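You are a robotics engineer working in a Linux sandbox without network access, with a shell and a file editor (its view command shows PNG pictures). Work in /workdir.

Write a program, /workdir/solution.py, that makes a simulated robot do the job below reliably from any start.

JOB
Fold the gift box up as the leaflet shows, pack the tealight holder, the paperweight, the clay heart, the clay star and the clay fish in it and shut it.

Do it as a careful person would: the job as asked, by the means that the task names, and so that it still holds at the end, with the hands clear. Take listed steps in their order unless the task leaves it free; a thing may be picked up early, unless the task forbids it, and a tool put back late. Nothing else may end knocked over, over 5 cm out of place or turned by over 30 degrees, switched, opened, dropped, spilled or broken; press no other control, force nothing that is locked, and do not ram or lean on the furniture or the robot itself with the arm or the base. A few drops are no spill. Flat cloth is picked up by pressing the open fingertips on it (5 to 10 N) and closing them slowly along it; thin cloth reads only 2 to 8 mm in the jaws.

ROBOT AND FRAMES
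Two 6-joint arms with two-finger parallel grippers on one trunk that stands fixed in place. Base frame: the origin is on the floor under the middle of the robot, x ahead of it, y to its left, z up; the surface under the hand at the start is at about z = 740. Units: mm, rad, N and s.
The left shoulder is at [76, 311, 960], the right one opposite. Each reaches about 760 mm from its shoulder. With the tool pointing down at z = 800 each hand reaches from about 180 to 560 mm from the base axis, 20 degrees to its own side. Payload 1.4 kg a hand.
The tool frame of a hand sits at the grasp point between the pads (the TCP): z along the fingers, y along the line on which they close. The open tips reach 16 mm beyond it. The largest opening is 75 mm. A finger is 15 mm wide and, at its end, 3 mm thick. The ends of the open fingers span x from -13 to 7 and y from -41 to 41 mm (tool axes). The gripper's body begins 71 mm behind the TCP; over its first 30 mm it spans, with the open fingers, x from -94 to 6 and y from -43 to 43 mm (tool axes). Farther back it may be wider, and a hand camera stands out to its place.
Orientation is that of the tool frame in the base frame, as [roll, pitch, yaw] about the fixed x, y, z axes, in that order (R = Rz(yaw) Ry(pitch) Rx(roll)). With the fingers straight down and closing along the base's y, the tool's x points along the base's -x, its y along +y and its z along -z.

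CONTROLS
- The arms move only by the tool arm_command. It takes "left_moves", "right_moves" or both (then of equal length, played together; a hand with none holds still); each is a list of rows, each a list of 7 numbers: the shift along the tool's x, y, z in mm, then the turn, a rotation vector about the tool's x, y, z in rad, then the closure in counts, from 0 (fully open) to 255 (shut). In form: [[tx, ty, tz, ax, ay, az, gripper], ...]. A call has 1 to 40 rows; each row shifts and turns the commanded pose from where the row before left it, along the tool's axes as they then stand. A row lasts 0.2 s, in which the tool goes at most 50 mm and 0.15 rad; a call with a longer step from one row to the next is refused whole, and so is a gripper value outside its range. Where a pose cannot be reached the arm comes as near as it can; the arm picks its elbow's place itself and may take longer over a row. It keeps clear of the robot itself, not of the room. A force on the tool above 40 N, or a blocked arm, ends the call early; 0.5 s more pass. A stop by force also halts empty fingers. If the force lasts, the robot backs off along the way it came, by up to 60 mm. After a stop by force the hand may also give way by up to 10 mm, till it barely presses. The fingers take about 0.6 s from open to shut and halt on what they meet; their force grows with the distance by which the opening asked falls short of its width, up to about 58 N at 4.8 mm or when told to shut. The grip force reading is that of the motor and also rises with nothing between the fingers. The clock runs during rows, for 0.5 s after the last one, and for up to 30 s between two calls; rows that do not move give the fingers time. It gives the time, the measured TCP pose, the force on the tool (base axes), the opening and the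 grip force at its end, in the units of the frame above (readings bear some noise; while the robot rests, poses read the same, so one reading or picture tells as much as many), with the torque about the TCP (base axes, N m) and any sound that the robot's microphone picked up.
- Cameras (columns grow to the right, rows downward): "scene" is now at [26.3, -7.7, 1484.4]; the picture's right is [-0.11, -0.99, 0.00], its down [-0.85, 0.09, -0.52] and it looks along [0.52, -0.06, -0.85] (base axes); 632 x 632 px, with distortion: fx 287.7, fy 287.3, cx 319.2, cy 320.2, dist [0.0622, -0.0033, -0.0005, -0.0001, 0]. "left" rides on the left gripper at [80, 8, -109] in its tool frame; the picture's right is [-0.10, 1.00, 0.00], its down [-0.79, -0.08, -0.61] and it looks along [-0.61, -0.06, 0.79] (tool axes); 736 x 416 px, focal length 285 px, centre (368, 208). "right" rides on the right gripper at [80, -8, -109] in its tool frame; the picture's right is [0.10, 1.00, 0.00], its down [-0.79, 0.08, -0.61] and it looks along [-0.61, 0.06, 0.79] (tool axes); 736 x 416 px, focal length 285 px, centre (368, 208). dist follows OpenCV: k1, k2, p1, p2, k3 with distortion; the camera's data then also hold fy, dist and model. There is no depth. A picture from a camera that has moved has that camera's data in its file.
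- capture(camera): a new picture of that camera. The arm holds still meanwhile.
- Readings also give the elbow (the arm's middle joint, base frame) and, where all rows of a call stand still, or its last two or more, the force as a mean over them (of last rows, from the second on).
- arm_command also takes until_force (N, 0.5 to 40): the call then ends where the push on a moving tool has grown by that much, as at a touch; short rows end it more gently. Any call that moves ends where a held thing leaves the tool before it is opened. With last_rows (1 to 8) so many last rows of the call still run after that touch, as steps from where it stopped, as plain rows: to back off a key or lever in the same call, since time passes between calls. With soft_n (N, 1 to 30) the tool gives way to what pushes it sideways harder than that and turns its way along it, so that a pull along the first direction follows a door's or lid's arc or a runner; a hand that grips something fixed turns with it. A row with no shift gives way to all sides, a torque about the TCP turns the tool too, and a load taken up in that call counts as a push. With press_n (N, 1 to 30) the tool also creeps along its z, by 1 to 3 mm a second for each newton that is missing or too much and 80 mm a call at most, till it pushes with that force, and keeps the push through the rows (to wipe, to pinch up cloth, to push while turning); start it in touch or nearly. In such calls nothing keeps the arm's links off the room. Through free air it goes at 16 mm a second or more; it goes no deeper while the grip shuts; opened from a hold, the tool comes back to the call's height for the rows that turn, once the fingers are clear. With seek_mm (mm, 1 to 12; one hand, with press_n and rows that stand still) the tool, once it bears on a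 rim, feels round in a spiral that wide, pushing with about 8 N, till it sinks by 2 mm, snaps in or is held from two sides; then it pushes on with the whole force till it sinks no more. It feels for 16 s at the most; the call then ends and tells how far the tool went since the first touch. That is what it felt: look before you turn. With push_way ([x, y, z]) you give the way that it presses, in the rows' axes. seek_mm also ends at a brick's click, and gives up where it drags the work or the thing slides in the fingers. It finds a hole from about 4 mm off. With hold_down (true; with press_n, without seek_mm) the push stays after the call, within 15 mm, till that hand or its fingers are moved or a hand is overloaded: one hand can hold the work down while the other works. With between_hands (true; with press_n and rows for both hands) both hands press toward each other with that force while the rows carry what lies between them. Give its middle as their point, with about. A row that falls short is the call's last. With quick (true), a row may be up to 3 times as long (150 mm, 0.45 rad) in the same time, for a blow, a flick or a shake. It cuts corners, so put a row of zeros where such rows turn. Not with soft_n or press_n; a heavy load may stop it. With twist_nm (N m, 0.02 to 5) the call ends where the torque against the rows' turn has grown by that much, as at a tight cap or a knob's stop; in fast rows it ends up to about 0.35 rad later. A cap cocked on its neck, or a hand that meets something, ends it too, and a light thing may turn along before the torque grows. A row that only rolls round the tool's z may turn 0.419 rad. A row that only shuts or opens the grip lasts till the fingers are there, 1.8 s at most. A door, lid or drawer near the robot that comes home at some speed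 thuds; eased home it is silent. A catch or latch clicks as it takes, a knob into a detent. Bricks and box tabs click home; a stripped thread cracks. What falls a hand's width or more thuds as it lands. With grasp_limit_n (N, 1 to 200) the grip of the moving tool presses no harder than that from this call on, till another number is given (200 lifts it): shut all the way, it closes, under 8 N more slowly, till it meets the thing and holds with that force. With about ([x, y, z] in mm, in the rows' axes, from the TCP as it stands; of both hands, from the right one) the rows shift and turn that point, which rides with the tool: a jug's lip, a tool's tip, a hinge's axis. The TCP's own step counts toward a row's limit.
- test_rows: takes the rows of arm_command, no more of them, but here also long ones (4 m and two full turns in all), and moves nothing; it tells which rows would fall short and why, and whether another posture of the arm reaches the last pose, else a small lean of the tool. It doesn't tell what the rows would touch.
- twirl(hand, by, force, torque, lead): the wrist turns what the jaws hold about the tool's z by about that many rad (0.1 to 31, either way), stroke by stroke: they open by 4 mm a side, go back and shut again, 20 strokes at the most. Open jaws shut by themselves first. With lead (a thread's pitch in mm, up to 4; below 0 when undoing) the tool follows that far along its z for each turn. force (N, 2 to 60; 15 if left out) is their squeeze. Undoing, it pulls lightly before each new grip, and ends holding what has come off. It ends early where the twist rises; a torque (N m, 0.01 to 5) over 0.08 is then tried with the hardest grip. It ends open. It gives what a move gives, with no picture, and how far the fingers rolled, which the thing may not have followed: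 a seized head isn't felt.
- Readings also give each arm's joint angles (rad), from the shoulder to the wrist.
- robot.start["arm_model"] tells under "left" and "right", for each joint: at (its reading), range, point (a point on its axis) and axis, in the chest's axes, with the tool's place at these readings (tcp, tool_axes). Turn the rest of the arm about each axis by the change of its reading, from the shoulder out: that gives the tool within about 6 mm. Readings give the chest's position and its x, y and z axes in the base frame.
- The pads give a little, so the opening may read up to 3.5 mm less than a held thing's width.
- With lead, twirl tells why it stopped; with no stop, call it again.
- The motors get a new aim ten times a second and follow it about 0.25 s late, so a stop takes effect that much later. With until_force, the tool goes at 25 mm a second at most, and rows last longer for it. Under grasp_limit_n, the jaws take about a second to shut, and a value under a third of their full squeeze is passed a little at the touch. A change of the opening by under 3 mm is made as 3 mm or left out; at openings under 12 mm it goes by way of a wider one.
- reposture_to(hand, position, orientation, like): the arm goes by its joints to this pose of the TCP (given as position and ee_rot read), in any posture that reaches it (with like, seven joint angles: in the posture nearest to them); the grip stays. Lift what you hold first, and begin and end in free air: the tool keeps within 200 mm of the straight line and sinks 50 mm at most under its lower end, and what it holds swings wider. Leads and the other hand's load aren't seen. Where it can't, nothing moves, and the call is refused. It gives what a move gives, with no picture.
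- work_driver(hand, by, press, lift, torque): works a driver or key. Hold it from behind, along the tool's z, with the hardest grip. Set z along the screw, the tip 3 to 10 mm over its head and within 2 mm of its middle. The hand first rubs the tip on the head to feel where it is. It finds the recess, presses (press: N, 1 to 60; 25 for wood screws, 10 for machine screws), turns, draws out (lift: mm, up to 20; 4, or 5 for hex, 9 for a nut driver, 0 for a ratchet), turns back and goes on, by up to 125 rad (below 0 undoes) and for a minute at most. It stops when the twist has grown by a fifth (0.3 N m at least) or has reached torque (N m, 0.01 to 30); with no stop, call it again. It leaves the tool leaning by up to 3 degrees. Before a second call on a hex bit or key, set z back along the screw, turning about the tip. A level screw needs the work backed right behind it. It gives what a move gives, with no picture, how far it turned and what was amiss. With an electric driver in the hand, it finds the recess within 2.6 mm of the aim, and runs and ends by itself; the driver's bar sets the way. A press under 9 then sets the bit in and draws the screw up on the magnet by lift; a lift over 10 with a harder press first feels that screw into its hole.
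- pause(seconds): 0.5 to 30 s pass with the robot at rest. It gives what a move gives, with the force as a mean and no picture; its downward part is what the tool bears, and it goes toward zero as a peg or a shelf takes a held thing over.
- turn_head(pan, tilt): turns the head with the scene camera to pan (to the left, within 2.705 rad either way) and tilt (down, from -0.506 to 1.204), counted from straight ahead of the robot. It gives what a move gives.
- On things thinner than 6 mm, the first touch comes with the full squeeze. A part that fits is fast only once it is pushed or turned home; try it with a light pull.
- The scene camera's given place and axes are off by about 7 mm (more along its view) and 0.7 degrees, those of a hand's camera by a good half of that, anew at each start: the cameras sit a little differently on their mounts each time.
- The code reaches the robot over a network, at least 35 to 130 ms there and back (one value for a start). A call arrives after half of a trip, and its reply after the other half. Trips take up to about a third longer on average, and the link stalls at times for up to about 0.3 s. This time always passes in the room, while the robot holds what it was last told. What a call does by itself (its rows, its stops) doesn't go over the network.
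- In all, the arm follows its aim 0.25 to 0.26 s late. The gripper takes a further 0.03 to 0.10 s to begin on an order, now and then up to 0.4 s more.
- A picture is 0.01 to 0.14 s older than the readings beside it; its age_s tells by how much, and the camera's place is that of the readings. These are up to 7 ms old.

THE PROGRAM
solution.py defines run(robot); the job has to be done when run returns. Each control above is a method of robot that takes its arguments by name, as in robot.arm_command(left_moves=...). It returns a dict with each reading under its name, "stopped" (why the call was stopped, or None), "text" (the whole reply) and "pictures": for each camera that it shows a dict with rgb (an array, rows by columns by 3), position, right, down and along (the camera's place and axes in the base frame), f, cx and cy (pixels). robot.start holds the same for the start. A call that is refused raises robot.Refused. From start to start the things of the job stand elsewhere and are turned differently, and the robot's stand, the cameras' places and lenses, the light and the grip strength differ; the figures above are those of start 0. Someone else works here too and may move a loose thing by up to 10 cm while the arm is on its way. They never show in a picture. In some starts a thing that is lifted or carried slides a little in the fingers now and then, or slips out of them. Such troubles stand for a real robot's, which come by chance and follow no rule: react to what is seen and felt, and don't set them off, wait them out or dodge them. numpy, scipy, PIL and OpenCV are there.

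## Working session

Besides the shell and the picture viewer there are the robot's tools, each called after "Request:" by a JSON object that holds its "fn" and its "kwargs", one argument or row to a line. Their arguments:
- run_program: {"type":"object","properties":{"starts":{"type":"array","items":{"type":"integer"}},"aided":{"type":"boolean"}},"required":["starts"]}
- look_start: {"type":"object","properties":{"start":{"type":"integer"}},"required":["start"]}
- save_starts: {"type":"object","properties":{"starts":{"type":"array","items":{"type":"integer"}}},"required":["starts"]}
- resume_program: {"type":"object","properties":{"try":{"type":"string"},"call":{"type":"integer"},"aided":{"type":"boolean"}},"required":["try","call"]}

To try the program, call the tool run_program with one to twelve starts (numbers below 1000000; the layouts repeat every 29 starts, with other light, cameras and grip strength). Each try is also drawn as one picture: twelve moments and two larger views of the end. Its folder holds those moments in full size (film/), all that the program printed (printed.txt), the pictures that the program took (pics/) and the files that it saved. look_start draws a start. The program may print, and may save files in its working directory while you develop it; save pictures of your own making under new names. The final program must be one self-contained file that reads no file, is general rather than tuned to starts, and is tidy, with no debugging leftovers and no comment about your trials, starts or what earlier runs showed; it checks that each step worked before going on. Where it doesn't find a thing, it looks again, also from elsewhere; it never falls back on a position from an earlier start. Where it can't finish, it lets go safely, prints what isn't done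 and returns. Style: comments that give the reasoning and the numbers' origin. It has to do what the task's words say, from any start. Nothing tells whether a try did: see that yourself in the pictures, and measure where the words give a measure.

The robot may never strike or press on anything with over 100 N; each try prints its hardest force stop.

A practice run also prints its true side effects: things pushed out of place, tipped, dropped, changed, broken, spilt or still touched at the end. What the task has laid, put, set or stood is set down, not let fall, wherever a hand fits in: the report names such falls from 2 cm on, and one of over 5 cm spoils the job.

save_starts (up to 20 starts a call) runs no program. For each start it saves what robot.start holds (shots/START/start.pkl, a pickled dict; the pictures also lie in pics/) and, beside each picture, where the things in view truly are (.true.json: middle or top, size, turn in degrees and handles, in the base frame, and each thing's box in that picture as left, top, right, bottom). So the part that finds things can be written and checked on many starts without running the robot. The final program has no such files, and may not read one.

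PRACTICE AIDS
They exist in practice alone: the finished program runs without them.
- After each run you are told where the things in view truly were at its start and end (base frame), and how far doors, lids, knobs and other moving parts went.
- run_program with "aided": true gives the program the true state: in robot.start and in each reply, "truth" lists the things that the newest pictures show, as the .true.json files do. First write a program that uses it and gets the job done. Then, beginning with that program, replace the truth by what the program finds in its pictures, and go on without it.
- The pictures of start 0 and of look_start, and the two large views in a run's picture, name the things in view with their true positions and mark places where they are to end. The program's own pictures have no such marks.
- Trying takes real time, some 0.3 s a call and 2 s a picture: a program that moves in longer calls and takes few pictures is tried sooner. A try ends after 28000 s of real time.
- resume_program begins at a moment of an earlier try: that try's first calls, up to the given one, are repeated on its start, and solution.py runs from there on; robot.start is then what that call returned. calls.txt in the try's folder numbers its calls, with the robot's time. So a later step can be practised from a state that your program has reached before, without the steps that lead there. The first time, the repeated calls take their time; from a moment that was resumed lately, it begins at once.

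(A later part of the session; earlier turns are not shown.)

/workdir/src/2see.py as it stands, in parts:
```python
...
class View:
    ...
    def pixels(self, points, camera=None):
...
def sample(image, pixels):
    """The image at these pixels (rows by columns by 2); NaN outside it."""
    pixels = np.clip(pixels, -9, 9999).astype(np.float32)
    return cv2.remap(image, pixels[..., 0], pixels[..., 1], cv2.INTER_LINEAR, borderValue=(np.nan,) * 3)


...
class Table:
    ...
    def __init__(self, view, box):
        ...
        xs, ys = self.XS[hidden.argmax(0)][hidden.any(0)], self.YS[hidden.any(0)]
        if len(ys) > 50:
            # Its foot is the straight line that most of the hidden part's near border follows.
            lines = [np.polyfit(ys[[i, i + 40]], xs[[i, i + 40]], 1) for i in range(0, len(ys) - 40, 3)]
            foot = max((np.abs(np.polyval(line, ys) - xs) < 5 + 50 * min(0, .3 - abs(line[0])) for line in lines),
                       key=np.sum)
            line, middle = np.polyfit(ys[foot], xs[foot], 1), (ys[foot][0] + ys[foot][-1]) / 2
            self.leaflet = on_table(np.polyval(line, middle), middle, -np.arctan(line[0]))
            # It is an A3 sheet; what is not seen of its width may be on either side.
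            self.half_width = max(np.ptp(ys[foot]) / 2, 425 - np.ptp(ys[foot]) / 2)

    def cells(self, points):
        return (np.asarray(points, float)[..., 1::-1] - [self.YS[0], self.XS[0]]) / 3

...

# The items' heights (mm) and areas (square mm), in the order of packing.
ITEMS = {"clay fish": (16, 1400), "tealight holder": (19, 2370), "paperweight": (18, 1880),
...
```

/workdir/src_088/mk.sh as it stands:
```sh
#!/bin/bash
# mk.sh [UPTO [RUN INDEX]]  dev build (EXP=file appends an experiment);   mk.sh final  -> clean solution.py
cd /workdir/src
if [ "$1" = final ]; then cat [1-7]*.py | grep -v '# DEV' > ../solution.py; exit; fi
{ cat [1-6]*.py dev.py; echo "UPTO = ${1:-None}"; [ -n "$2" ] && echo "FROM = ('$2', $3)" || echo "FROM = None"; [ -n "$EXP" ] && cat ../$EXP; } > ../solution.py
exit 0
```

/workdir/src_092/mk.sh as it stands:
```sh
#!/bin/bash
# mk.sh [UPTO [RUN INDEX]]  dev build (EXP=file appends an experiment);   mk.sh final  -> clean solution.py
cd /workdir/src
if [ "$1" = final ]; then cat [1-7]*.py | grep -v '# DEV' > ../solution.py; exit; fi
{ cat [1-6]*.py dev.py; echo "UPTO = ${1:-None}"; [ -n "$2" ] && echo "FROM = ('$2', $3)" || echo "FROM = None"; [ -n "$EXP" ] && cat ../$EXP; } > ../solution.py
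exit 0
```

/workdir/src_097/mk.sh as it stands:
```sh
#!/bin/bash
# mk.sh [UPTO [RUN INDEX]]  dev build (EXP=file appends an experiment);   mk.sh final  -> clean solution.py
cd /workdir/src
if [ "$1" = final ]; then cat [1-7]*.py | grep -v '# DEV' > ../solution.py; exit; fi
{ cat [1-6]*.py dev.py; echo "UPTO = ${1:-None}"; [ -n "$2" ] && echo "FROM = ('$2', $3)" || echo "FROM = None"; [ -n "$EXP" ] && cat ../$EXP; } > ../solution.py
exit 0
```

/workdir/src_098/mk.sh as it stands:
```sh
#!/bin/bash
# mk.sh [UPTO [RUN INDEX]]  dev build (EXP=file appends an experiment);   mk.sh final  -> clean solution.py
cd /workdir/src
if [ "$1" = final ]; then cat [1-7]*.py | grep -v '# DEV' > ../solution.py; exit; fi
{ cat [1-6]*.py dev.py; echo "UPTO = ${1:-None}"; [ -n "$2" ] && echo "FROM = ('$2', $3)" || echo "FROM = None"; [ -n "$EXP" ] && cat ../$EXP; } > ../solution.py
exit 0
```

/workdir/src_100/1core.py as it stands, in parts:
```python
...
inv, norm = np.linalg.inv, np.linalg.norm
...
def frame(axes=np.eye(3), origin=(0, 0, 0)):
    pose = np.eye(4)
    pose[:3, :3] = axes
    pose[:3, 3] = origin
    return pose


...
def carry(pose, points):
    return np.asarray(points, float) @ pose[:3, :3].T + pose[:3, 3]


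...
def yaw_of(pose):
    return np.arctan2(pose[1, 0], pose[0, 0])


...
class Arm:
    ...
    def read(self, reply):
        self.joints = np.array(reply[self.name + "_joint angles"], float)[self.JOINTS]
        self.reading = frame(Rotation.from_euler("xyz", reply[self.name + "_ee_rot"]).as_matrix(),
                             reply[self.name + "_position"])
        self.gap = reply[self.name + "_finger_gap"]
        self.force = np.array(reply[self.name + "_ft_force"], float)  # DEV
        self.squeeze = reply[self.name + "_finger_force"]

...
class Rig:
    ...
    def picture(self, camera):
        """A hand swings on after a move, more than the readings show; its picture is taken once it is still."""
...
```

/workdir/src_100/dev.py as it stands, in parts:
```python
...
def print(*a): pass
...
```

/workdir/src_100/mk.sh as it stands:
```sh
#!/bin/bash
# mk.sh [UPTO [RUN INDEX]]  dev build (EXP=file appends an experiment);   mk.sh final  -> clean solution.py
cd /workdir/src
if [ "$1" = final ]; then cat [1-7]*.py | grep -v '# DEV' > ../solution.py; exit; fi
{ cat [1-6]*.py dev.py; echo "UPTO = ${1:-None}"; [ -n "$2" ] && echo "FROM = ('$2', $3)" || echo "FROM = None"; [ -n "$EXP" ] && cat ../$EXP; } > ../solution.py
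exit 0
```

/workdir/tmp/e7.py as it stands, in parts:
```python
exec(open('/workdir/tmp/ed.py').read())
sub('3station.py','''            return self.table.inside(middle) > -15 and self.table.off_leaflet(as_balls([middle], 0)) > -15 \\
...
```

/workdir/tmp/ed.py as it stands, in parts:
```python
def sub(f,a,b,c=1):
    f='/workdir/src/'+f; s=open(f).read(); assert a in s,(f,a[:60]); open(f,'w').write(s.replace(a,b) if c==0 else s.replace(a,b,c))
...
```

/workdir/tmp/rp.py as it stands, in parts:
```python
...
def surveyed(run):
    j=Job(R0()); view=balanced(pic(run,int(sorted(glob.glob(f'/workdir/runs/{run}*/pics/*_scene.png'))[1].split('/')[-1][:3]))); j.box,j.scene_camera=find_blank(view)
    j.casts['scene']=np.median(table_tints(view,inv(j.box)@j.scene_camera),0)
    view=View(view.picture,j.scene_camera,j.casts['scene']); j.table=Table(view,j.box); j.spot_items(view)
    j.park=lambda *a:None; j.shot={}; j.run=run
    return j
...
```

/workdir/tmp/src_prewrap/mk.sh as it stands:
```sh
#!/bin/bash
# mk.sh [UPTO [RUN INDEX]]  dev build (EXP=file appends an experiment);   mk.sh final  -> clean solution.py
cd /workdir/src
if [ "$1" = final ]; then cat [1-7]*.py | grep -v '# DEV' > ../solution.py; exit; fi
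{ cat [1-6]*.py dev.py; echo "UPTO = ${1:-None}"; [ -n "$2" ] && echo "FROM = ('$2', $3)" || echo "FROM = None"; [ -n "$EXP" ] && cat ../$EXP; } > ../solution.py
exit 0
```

View /workdir/tmp/m.png

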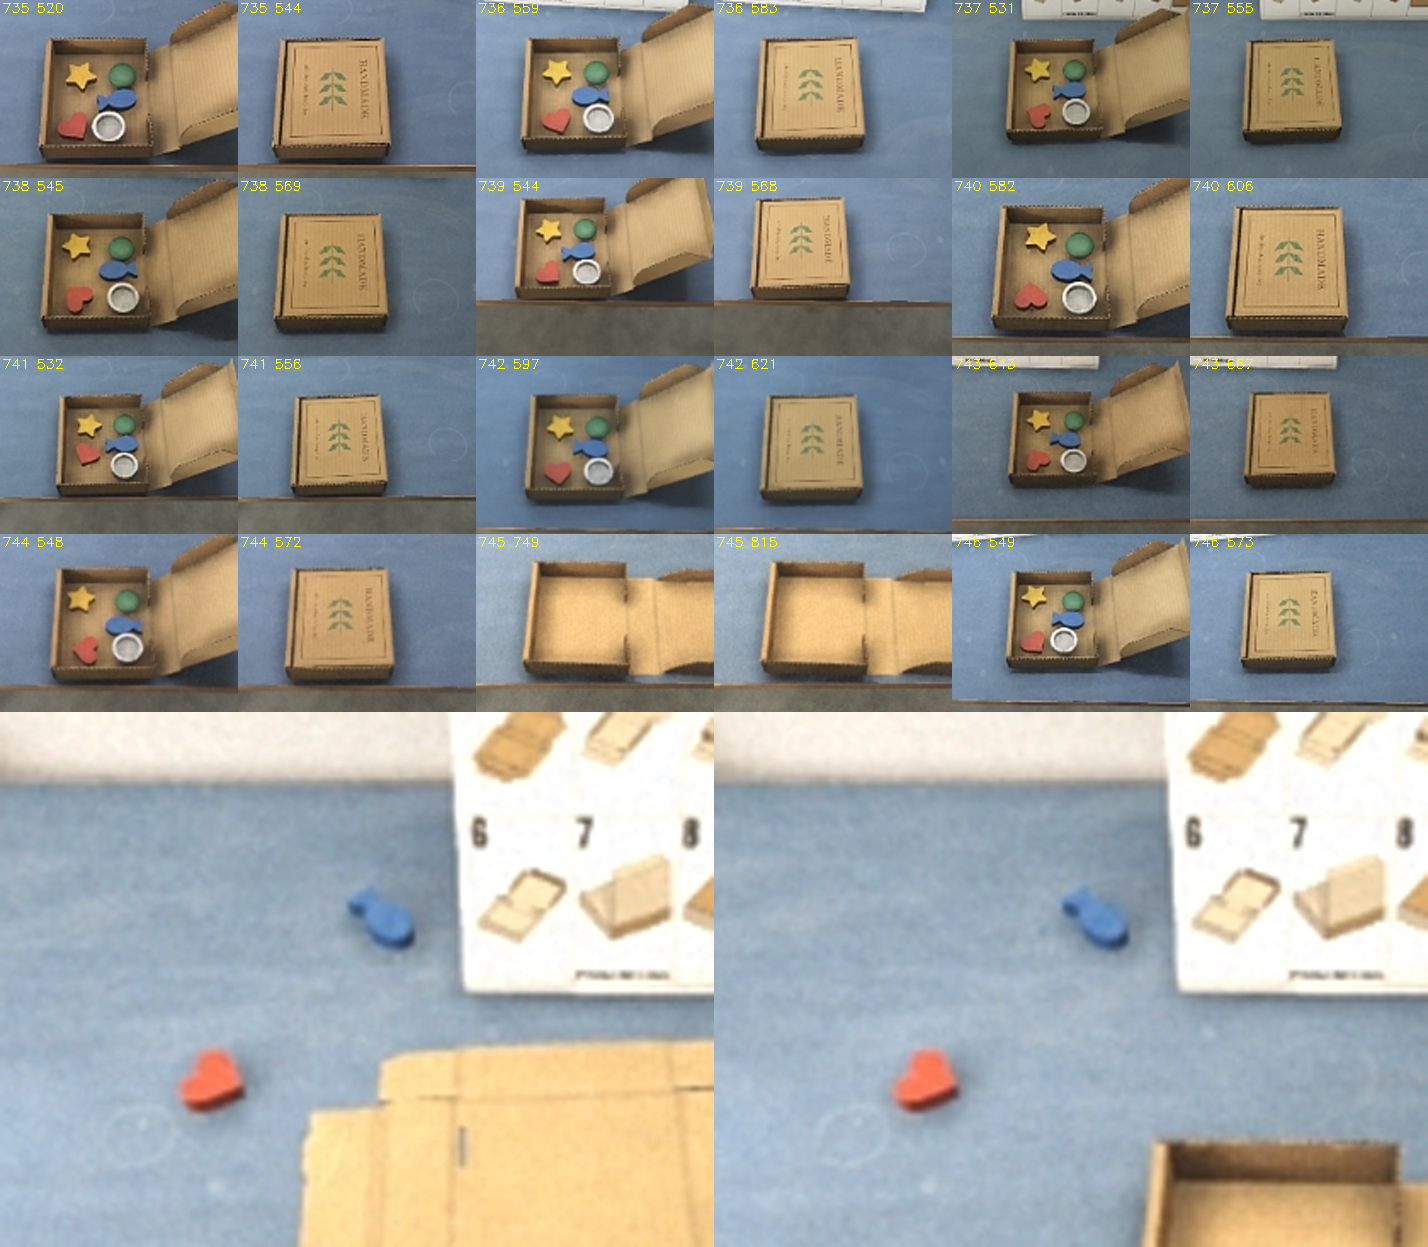

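```bash
cd /workdir && cat > tmp/t719.py <<'EOF'
exec(open('/workdir/tmp/rp.py').read())
import os
from multiprocessing import Pool
def f(d):
    run=os.path.basename(d)
    try: j=surveyed(run)
    except Exception as e: return None
    t=j.table; return run,t.leaflet[:2,3].round().tolist(),round(np.degrees(yaw_of(t.leaflet)),1),round(t.half_width),len(j.items)
if __name__=='__main__':
    j=surveyed('104_start745'); t=j.table; v=t.bare; im=v.picture['rgb'][...,::-1].copy()
    im=cv2.resize(im,None,fx=3,fy=3,interpolation=cv2.INTER_CUBIC)
    for y in np.linspace(-t.half_width,t.half_width,30): cv2.circle(im,tuple(int(a) for a in (v.pixels(carry(t.leaflet,[0,y,0]))+.5)*3),2,(0,0,255),-1)
    cv2.imwrite('/workdir/tmp/m.png',im[480:1200,500:1500]); print(t.half_width)
    with Pool(2) as p: R=[r for r in p.map(f,sorted(glob.glob('/workdir/runs/10[04]_start*')+glob.glob('/workdir/runs/09[78]_start*'))) if r]
    print([(r[0][-3:],r[3],r[4]) for r in R])
EOF
timeout 170 python3 tmp/t719.py; grep -n "^class Table" -A 46 src/2see.py | sed -n '1,26p'
```

```text
263.0
[('700', 215, 5), ('701', 244, 5), ('702', 214, 5), ('703', 245, 5), ('704', 215, 5), ('705', 214, 5), ('706', 215, 5), ('707', 214, 5), ('708', 224, 5), ('709', 215, 5), ('710', 214, 5), ('711', 218, 5), ('712', 224, 5), ('713', 218, 5), ('714', 215, 5), ('715', 215, 5), ('716', 218, 5), ('717', 233, 5), ('719', 213, 5), ('720', 215, 5), ('721', 215, 5), ('722', 239, 5), ('723', 220, 5), ('714', 214, 5), ('724', 228, 5), ('725', 215, 5), ('726', 214, 5), ('727', 213, 5), ('728', 218, 5), ('729', 216, 5), ('730', 239, 5), ('731', 216, 5), ('732', 224, 5), ('733', 214, 5), ('734', 215, 5), ('735', 214, 5), ('736', 214, 5), ('737', 215, 5), ('738', 215, 5), ('739', 216, 5), ('740', 216, 5), ('741', 230, 5), ('742',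 216, 5), ('743', 214, 5), ('744', 214, 5), ('745', 263, 4), ('746', 221, 5)]
315:class Table:
316-    """The table top and the leaflet that stands on it, from a scene picture of the flat blank."""
317-
318-    XS, YS = np.arange(100, 1100, 3.0), np.arange(-900, 900, 3.0)
319-
320-    def __init__(self, view, box):
321-        def mapped(mask):
322-            return (table_map(view, mask.astype(np.float32), self.XS, self.YS) > .5).astype(np.uint8)
323-
324-        blue = cv2.morphologyEx(mapped(view.table), cv2.MORPH_OPEN, np.ones((5, 5)))
325-        blank = np.zeros_like(blue)
326-        cv2.fillConvexPoly(blank, cv2.convexHull(self.cells(carry(box, OUTLINE + 6 * OUTWARD)).astype(np.int32)), 1)
327-        parts = cv2.connectedComponents(blue | blank)[1]
328-        own = (parts == parts[blank > 0][0]) & (blue > 0)
329-        self.rim = cv2.convexHull(cv2.findNonZero(own.astype(np.uint8)))
330-        top = cv2.fillConvexPoly(np.zeros_like(blue), self.rim, 1)
331-        # What hides the table beyond the blank's middle, and is wider than an item, is the leaflet.
332-        coloured = sum(view.shows[name] for name in ITEMS if name != "tealight holder")
333-        items = mapped(cv2.dilate(coloured.astype(np.uint8), np.ones((3, 3))))
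334-        hidden = top & ~(blue | blank | items) & (self.XS > box[0, 3])[:, None]
335-        hidden = cv2.morphologyEx(hidden, cv2.MORPH_OPEN, np.ones((1, 30)))
336-        covered = cv2.dilate(cv2.morphologyEx(top & ~blue & ~blank, cv2.MORPH_OPEN, np.ones((25, 60))), np.ones((9, 9)))
337-        hidden &= covered
338-        # Only before the bare table is card sure to be card:
339-        # the table's wooden edge and the leaflet's drawings are brown, too.
340-        rows, columns = np.nonzero(cv2.erode(top, np.ones((3, 3))) & ~covered)
```

View /workdir/tmp/m.png

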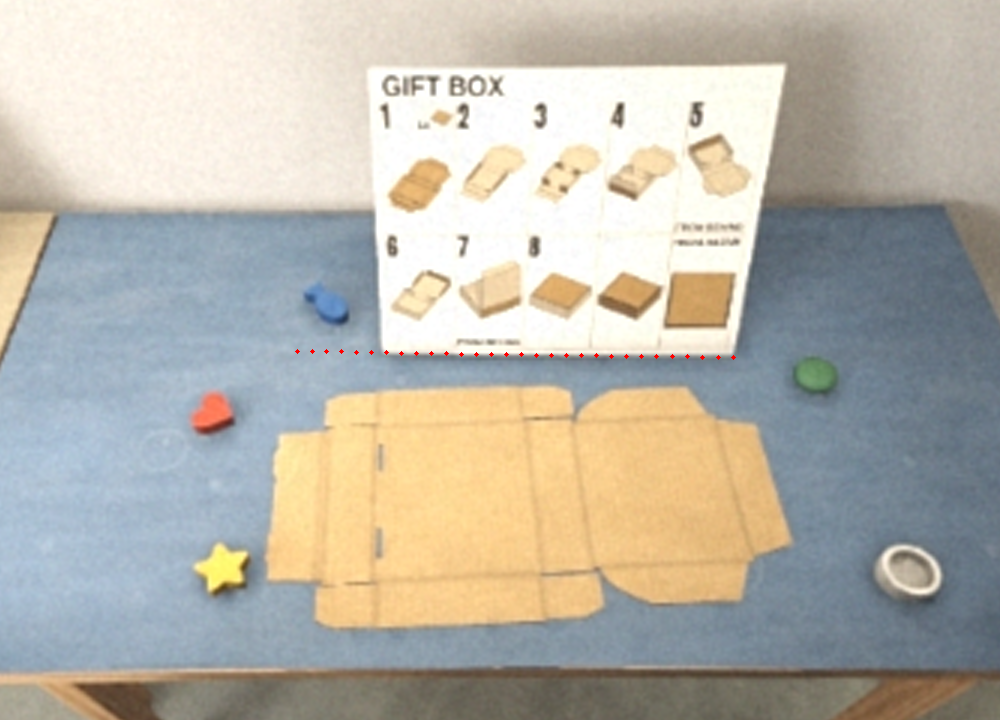

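```bash
cd /workdir && cp -r src src_104 && cat > tmp/e8.py <<'EOF'
exec(open('/workdir/tmp/ed.py').read())
sub('2see.py','''            # It is an A3 sheet; what is not seen of its width may be on either side.
            self.half_width = max(np.ptp(ys[foot]) / 2, 425 - np.ptp(ys[foot]) / 2)
''','''            # It is an A3 sheet; what is not seen of its width may be on either side, but not where bare table shows.
            span = max(np.ptp(ys[foot]) / 2, 425 - np.ptp(ys[foot]) / 2) * np.linspace(-1, 1, 301)
            behind = self.cells(carry(self.leaflet, [(9, y, 0) for y in span]))
            left, right = span[~(sample(blue.astype(np.float32), behind[None])[0] > .9) | (span == 0)][[-1, 0]]
            self.leaflet = self.leaflet @ frame(origin=[0, (left + right) / 2, 0])
            self.half_width = max((left - right) / 2, 425 - (left - right) / 2)
''')
EOF
python3 tmp/e8.py; cat > tmp/t720.py <<'EOF'
exec(open('/workdir/tmp/rp.py').read())
import os,re
from multiprocessing import Pool
ns=dict(globals()); s=open('/workdir/src_104/2see.py').read(); exec(s[s.index('class Table'):s.index("# The items' heights")],ns); Old=ns['Table']
def ends(t,box): return np.array([carry(inv(box),carry(t.leaflet,[0,s*t.half_width,0]))[:2] for s in(1,-1)])
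def f(d):
    run=os.path.basename(d)
    try: j=surveyed(run)
    except Exception as e: return print(run,repr(e))
    t=j.table; o=Old(t.bare,j.box); v=t.bare
    im=cv2.resize(v.picture['rgb'][...,::-1],None,fx=2,fy=2,interpolation=cv2.INTER_CUBIC)
    for tt,c in((o,(255,0,0)),(t,(0,0,255))):
        for y in(-tt.half_width,tt.half_width): cv2.circle(im,tuple(int(a) for a in (v.pixels(carry(tt.leaflet,[0,y,0]))+.5)*2),3,c,-1)
    u,w=(v.pixels(t.leaflet[:3,3])*2).astype(int); im=im[w-45:w+25,u-190:u+190].copy(); cv2.putText(im,run[-3:],(170,64),0,.45,(0,255,255),1)
    return run[-3:],round(o.half_width),round(t.half_width),len(j.items),im
if __name__=='__main__':
    with Pool(2) as p: R=[r for r in p.map(f,sorted(glob.glob('/workdir/runs/10[04]_start*')+glob.glob('/workdir/runs/09[78]_start*'))) if r]
    print([r[:4] for r in R]); T=[r[4] for r in R]; T+=[T[0]*0]*(-len(T)%4)
    cv2.imwrite('/workdir/tmp/m.png',np.vstack([np.hstack(T[i:i+4]) for i in range(0,len(T),4)]))
EOF
timeout 170 python3 tmp/t720.py
```

```text
098_start718 TypeError('cannot unpack non-iterable NoneType object')
[('700', 215, 214, 5), ('701', 244, 214, 5), ('702', 214, 214, 5), ('703', 245, 214, 5), ('704', 215, 213, 5), ('705', 214, 213, 5), ('706', 215, 213, 5), ('707', 214, 214, 5), ('708', 224, 214, 5), ('709', 215, 214, 5), ('710', 214, 213, 5), ('711', 218, 214, 5), ('712', 224, 214, 5), ('713', 218, 215, 5), ('714', 215, 214, 5), ('715', 215, 215, 5), ('716', 218, 214, 5), ('717', 233, 215, 5), ('719', 213, 213, 5), ('720', 215, 213, 5), ('721', 215, 214, 5), ('722', 239, 213, 5), ('723', 220, 215, 5), ('714', 214, 214, 5), ('724', 228, 217, 5), ('725', 215, 214, 5), ('726', 214, 213, 5), ('727', 213, 213, 5), ('728', 218, 214, 5), ('729', 216, 213, 5), ('730', 239, 214, 5), ('731',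 216, 214, 5), ('732', 224, 214, 5), ('733', 214, 213, 5), ('734', 215, 214, 5), ('735', 214, 214, 5), ('736', 214, 213, 5), ('737', 215, 214, 5), ('738', 215, 214, 5), ('739', 216, 214, 5), ('740', 216, 214, 5), ('741', 230, 216, 5), ('742', 216, 215, 5), ('743', 214, 213, 5), ('744', 214, 213, 5), ('745', 263, 213, 5), ('746', 221, 216, 5)]
```

View /workdir/tmp/m.png

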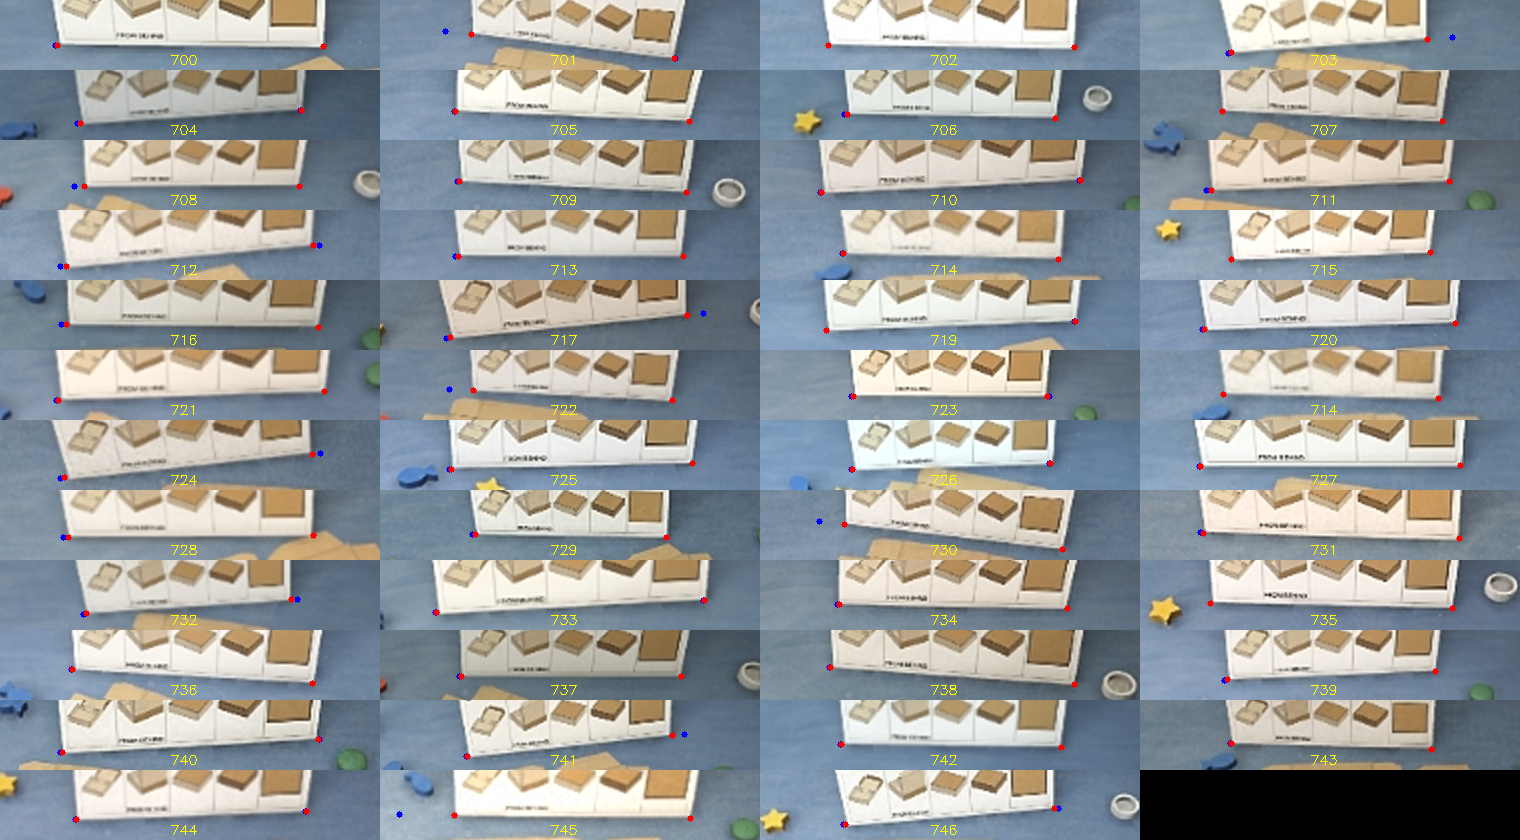

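```bash
cd /workdir && for r in $(ls runs | cut -c1-3 | sort -u | tail -45); do n=$(ls -d runs/${r}_* | wc -l); x=$(grep -h "== DONE call" runs/${r}_*/out.txt 2>/dev/null | awk '$4>450{printf "%s/%s ",$4,$6}' | cut -c1-70); [ -n "$x" ] && echo "$r n=$n $(grep -lh '^from' runs/${r}_*/out.txt 2>/dev/null | wc -l) $x"; done; for s in 735 743; do ls -l --time-style=+%T runs/104_start$s | awk '{print $6,$7}' | tr '\n' ' '; echo; done
```

```text
065 n=1 0 508/701 
066 n=1 0 612/377 
079 n=9 0 506/1805 541/1909 
080 n=12 0 602/2356 499/1708 513/1919 493/1789 505/1807 534/1865 
082 n=1 1 479/147 
083 n=1 1 489/270 
084 n=12 0 477/1717 504/1814 514/1826 484/1687 507/1807 520/1875 512/1790 568/194
085 n=12 0 583/2059 574/2022 617/2222 502/1897 512/1915 503/1895 490/1834 546/206
088 n=12 0 604/2416 661/2495 555/2150 532/2191 553/2122 567/2231 547/2155 538/209
092 n=12 0 535/2045 543/2123 549/2023 611/2214 518/1935 597/2216 494/1779 520/192
095 n=12 0 517/2008 511/2049 543/2136 540/2117 522/1995 519/2034 531/2071 513/199
096 n=12 0 522/2119 615/2464 581/2280 569/2403 519/1984 594/2384 553/2176 568/241
  00:00:00 calls.txt 08:48:47 film 00:00:00 film.png 08:48:04 pics 08:48:06 printed.txt 08:17:31 solution.py 
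  00:00:00 calls.txt 08:57:54 film 00:00:00 film.png 08:56:33 pics 08:56:34 printed.txt 08:17:30 solution.py 
```

```bash
cd /workdir && src/mk.sh final; python3 -c "import ast;ast.parse(open('solution.py').read())"; awk 'length>120' solution.py; grep -nE '[^.]log\(|note\(|seen\(|keep\(|DEV|open\(|pickle|truth' solution.py; diff tmp/final_104.py solution.py; cp solution.py tmp/final_105.py
```

```text
729,730c729,734
<             # It is an A3 sheet; what is not seen of its width may be on either side.
<             self.half_width = max(np.ptp(ys[foot]) / 2, 425 - np.ptp(ys[foot]) / 2)
---
>             # It is an A3 sheet; what is not seen of its width may be on either side, but not where bare table shows.
>             span = max(np.ptp(ys[foot]) / 2, 425 - np.ptp(ys[foot]) / 2) * np.linspace(-1, 1, 301)
>             behind = self.cells(carry(self.leaflet, [(9, y, 0) for y in span]))
>             left, right = span[~(sample(blue.astype(np.float32), behind[None])[0] > .9) | (span == 0)][[-1, 0]]
>             self.leaflet = self.leaflet @ frame(origin=[0, (left + right) / 2, 0])
>             self.half_width = max((left - right) / 2, 425 - (left - right) / 2)
```

Request:
{"fn": "run_program", "kwargs": {
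  "starts": [745,747,748]
}}

```text
start 745: the program ran to its end; ended at 1451 s after 530 calls; force stops 0; side effects: none; picture: runs/105_start745/film.png
truly, at the start (base frame, mm): gift box middle [471.0, 10.0, 741.0], turned -177.0 degrees; tealight holder middle [374.0, -436.0, 749.0], turned -5.0 degrees; gift box inside top [471.0, 8.0, 743.0], turned -177.0 degrees; paperweight middle [628.0, -410.0, 749.0], turned 0.0 degrees; clay heart middle [577.0, 281.0, 748.0], turned -18.0 degrees; clay star middle [382.0, 244.0, 748.0], turned -1.0 degrees; clay fish middle [749.0, 169.0, 748.0], turned 42.0 degrees; gift box lid flap middle [485.0, -311.0, 741.0], turned to 0.0 degrees (shut 90.0, open 0.0); gift box right lid wing middle [369.0, -217.0, 741.0], turned to 0.0 degrees (shut 90.0, open 0.0); gift box lid middle [480.0, -209.0, 741.0], turned to 0.0 degrees (shut 90.0, open 0.0); gift box inner wall middle [463.0, 180.0, 741.0], turned to -0.0 degrees (shut 90.0, open 0.0); gift box right front ear middle [344.0, 117.0, 741.0], turned to -0.0 degrees (shut 90.0, open 0.0)
truly, at the end (base frame, mm): clay star middle [442.0, 48.0, 751.0], turned -109.0 degrees; gift box wall top middle [394.0, 102.0, 792.0], turned to 93.5 degrees (shut 90.0, open 0.0)
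truly, parts that move: gift box lid flap turns from 90 (shut) to 0 (open) degrees: 0 at the start, 0 to 109.5 on the way, 85.4 at the end; gift box right lid wing turns from 90 (shut) to 0 (open) degrees: 0 at the start, 0 to 159.4 on the way, 93.4 at the end; gift box lid turns from 90 (shut) to 0 (open) degrees: 0 at the start, -1 to 94.3 on the way, 94.3 at the end; gift box inner wall turns from 90 (shut) to 0 (open) degrees: -0 at the start, -0 to 108.6 on the way, 85.7 at the end; gift box right front ear turns from 90 (shut) to 0 (open) degrees: -0 at the start, -25.4 to 147.3 on the way, 89.6 at the end; gift box right back ear turns from 90 (shut) to 0 (open) degrees: 0 at the start, -25.4 to 161.4 on the way, 89.5 at the end; gift box wall top turns from 90 (shut) to 0 (open) degrees: -0 at the start, -0.2 to 143.1 on the way, 93.5 at the end; gift box back wall turns from 90 (shut) to 0 (open) degrees: -0 at the start, -1.4 to 90.5 on the way, 87.7 at the end
The box is folded, packed and shut.

start 747: the program ran to its end; ended at 1385 s after 498 calls; force stops 0; side effects: none; picture: runs/105_start747/film.png
truly, at the start (base frame, mm): gift box middle [349.0, 9.0, 741.0], turned -174.0 degrees; tealight holder middle [384.0, -489.0, 749.0], turned 94.0 degrees; gift box inside top [349.0, 7.0, 743.0], turned -174.0 degrees; paperweight middle [482.0, -448.0, 749.0], turned 83.0 degrees; clay heart middle [223.0, 355.0, 748.0], turned 31.0 degrees; clay star middle [296.0, 278.0, 748.0], turned 166.0 degrees; clay fish middle [635.0, 208.0, 748.0], turned -89.0 degrees; gift box front wall middle [338.0, 121.0, 741.0], turned to -0.0 degrees (shut 90.0, open 0.0); gift box lid middle [370.0, -209.0, 741.0], turned to 0.0 degrees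 (shut 90.0, open 0.0); gift box wall top middle [335.0, 150.0, 741.0], turned to -0.0 degrees (shut 90.0, open 0.0); gift box back wall middle [359.0, -103.0, 741.0], turned to -0.0 degrees (shut 90.0, open 0.0); gift box inner wall middle [332.0, 178.0, 741.0], turned to -0.0 degrees (shut 90.0, open 0.0); gift box right front ear middle [216.0, 109.0, 741.0], turned to -0.0 degrees (shut 90.0, open 0.0); gift box right lid wing middle [259.0, -223.0, 741.0], turned to 0.0 degrees (shut 90.0, open 0.0); gift box right back ear middle [238.0, -114.0, 741.0], turned to 0.0 degrees (shut 90.0, open 0.0); gift box left lid wing middle [481.0, -202.0, 741.0], turned to 0.0 degrees (shut 90.0, open 0.0)
truly, at the end (base frame, mm): gift box middle [378.0, 27.0, 741.0], turned -178.0 degrees; tealight holder middle [329.0, -19.0, 752.0], turned 155.0 degrees; paperweight middle [426.0, -14.0, 752.0], turned -136.0 degrees; clay heart middle [325.0, 51.0, 751.0], turned -68.0 degrees; clay star middle [422.0, 63.0, 751.0], turned 45.0 degrees; clay fish middle [378.0, 0.0, 751.0], turned -88.0 degrees; gift box wall top middle [375.0, 110.0, 792.0], turned to 92.2 degrees (shut 90.0, open 0.0); gift box front wall middle [374.0, 113.0, 767.0], turned to 89.4 degrees (shut 90.0, open 0.0); gift box inner wall middle [375.0, 106.0, 767.0], turned to 87.0 degrees (shut 90.0, open 0.0)
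truly, parts that move: gift box front wall turns from 90 (shut) to 0 (open) degrees: -0 at the start, -0.1 to 90.6 on the way, 89.4 at the end; gift box lid turns from 90 (shut) to 0 (open) degrees: 0 at the start, -1 to 93.5 on the way, 93.5 at the end; gift box wall top turns from 90 (shut) to 0 (open) degrees: -0 at the start, -0.2 to 143.7 on the way, 92.2 at the end; gift box back wall turns from 90 (shut) to 0 (open) degrees: -0 at the start, -1 to 90.5 on the way, 87.6 at the end; gift box inner wall turns from 90 (shut) to 0 (open) degrees: -0 at the start, -0 to 109.8 on the way, 87 at the end; gift box right front ear turns from 90 (shut) to 0 (open) degrees: -0 at the start, -23.5 to 147.1 on the way, 89.6 at the end; gift box right lid wing turns from 90 (shut) to 0 (open) degrees: 0 at the start, 0 to 156.1 on the way, 91.3 at the end; gift box right back ear turns from 90 (shut) to 0 (open) degrees: 0 at the start, -23.5 to 161 on the way, 89.4 at the end
The box is folded, packed and shut.

start 748: the program ran to its end; ended at 1406 s after 523 calls; force stops 0; side effects: none; picture: runs/105_start748/film.png
truly, at the start (base frame, mm): gift box middle [423.0, -17.0, 741.0], turned -166.0 degrees; tealight holder middle [407.0, -554.0, 749.0], turned 76.0 degrees; gift box inside top [424.0, -19.0, 743.0], turned -166.0 degrees; paperweight middle [423.0, -434.0, 749.0], turned 40.0 degrees; clay heart middle [473.0, 318.0, 748.0], turned -165.0 degrees; clay star middle [375.0, 260.0, 748.0], turned 24.0 degrees; clay fish middle [639.0, 339.0, 748.0], turned 9.0 degrees; gift box right front ear middle [278.0, 63.0, 741.0], turned to -0.0 degrees (shut 90.0, open 0.0); gift box wall top middle [389.0, 120.0, 741.0], turned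 to -0.0 degrees (shut 90.0, open 0.0); gift box inner wall middle [383.0, 147.0, 741.0], turned to -0.0 degrees (shut 90.0, open 0.0); gift box front wall middle [396.0, 92.0, 741.0], turned to -0.0 degrees (shut 90.0, open 0.0); gift box right back ear middle [331.0, -155.0, 741.0], turned to 0.0 degrees (shut 90.0, open 0.0); gift box right side middle [304.0, -47.0, 741.0], turned to 0.0 degrees (shut 90.0, open 0.0); gift box right lid wing middle [368.0, -260.0, 741.0], turned to 0.0 degrees (shut 90.0, open 0.0); gift box back wall middle [450.0, -127.0, 741.0], turned to -0.0 degrees (shut 90.0, open 0.0); gift box left front ear middle [515.0, 121.0, 741.0], turned to -0.0 degrees (shut 90.0, open 0.0)
truly, at the end (base frame, mm): gift box middle [391.0, 16.0, 741.0], turned -179.0 degrees; paperweight middle [434.0, -25.0, 752.0], turned 130.0 degrees; clay star middle [445.0, 53.0, 751.0], turned -97.0 degrees; clay fish middle [388.0, -5.0, 751.0], turned -90.0 degrees; gift box wall top middle [390.0, 100.0, 792.0], turned to 94.8 degrees (shut 90.0, open 0.0); gift box front wall middle [390.0, 103.0, 767.0], turned to 89.5 degrees (shut 90.0, open 0.0)
truly, parts that move: gift box right front ear turns from 90 (shut) to 0 (open) degrees: -0 at the start, -13.2 to 147.2 on the way, 89.6 at the end; gift box wall top turns from 90 (shut) to 0 (open) degrees: -0 at the start, -0.1 to 145.3 on the way, 94.8 at the end; gift box inner wall turns from 90 (shut) to 0 (open) degrees: -0 at the start, -0 to 108.1 on the way, 84.4 at the end; gift box front wall turns from 90 (shut) to 0 (open) degrees: -0 at the start, -0.1 to 90.8 on the way, 89.5 at the end; gift box right back ear turns from 90 (shut) to 0 (open) degrees: 0 at the start, -13.2 to 161.3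 on the way, 89.5 at the end; gift box right side turns from 90 (shut) to 0 (open) degrees: 0 at the start, 0 to 141 on the way, 89.8 at the end; gift box right lid wing turns from 90 (shut) to 0 (open) degrees: 0 at the start, 0 to 156.7 on the way, 93.4 at the end; gift box back wall turns from 90 (shut) to 0 (open) degrees: -0 at the start, -1.6 to 90.5 on the way, 87.7 at the end
The box is folded, packed and shut.
```

```bash
cd /workdir && cmp solution.py tmp/final_105.py && python3 - <<'EOF'
import glob,cv2,numpy as np
T=[]
for d in sorted(glob.glob('runs/105_start*')):
    fs=sorted(glob.glob(d+'/pics/*_scene.png'))
    for f in (fs[-3],fs[-1]): T.append(cv2.resize(cv2.imread(f)[295:400,255:395],None,fx=1.7,fy=1.7))
cv2.imwrite('tmp/m.png',np.hstack(T))
EOF
```

```text
(no output)
```

View /workdir/tmp/m.png

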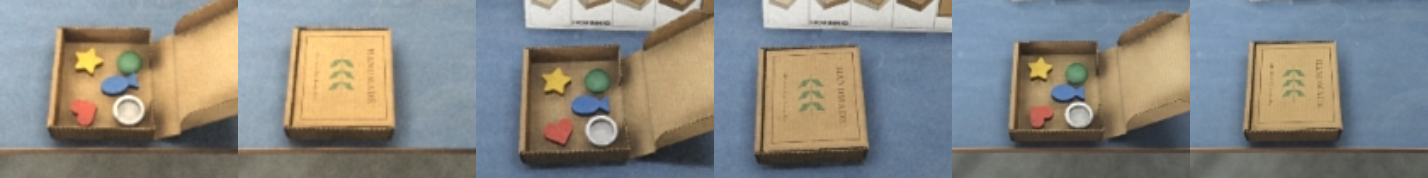

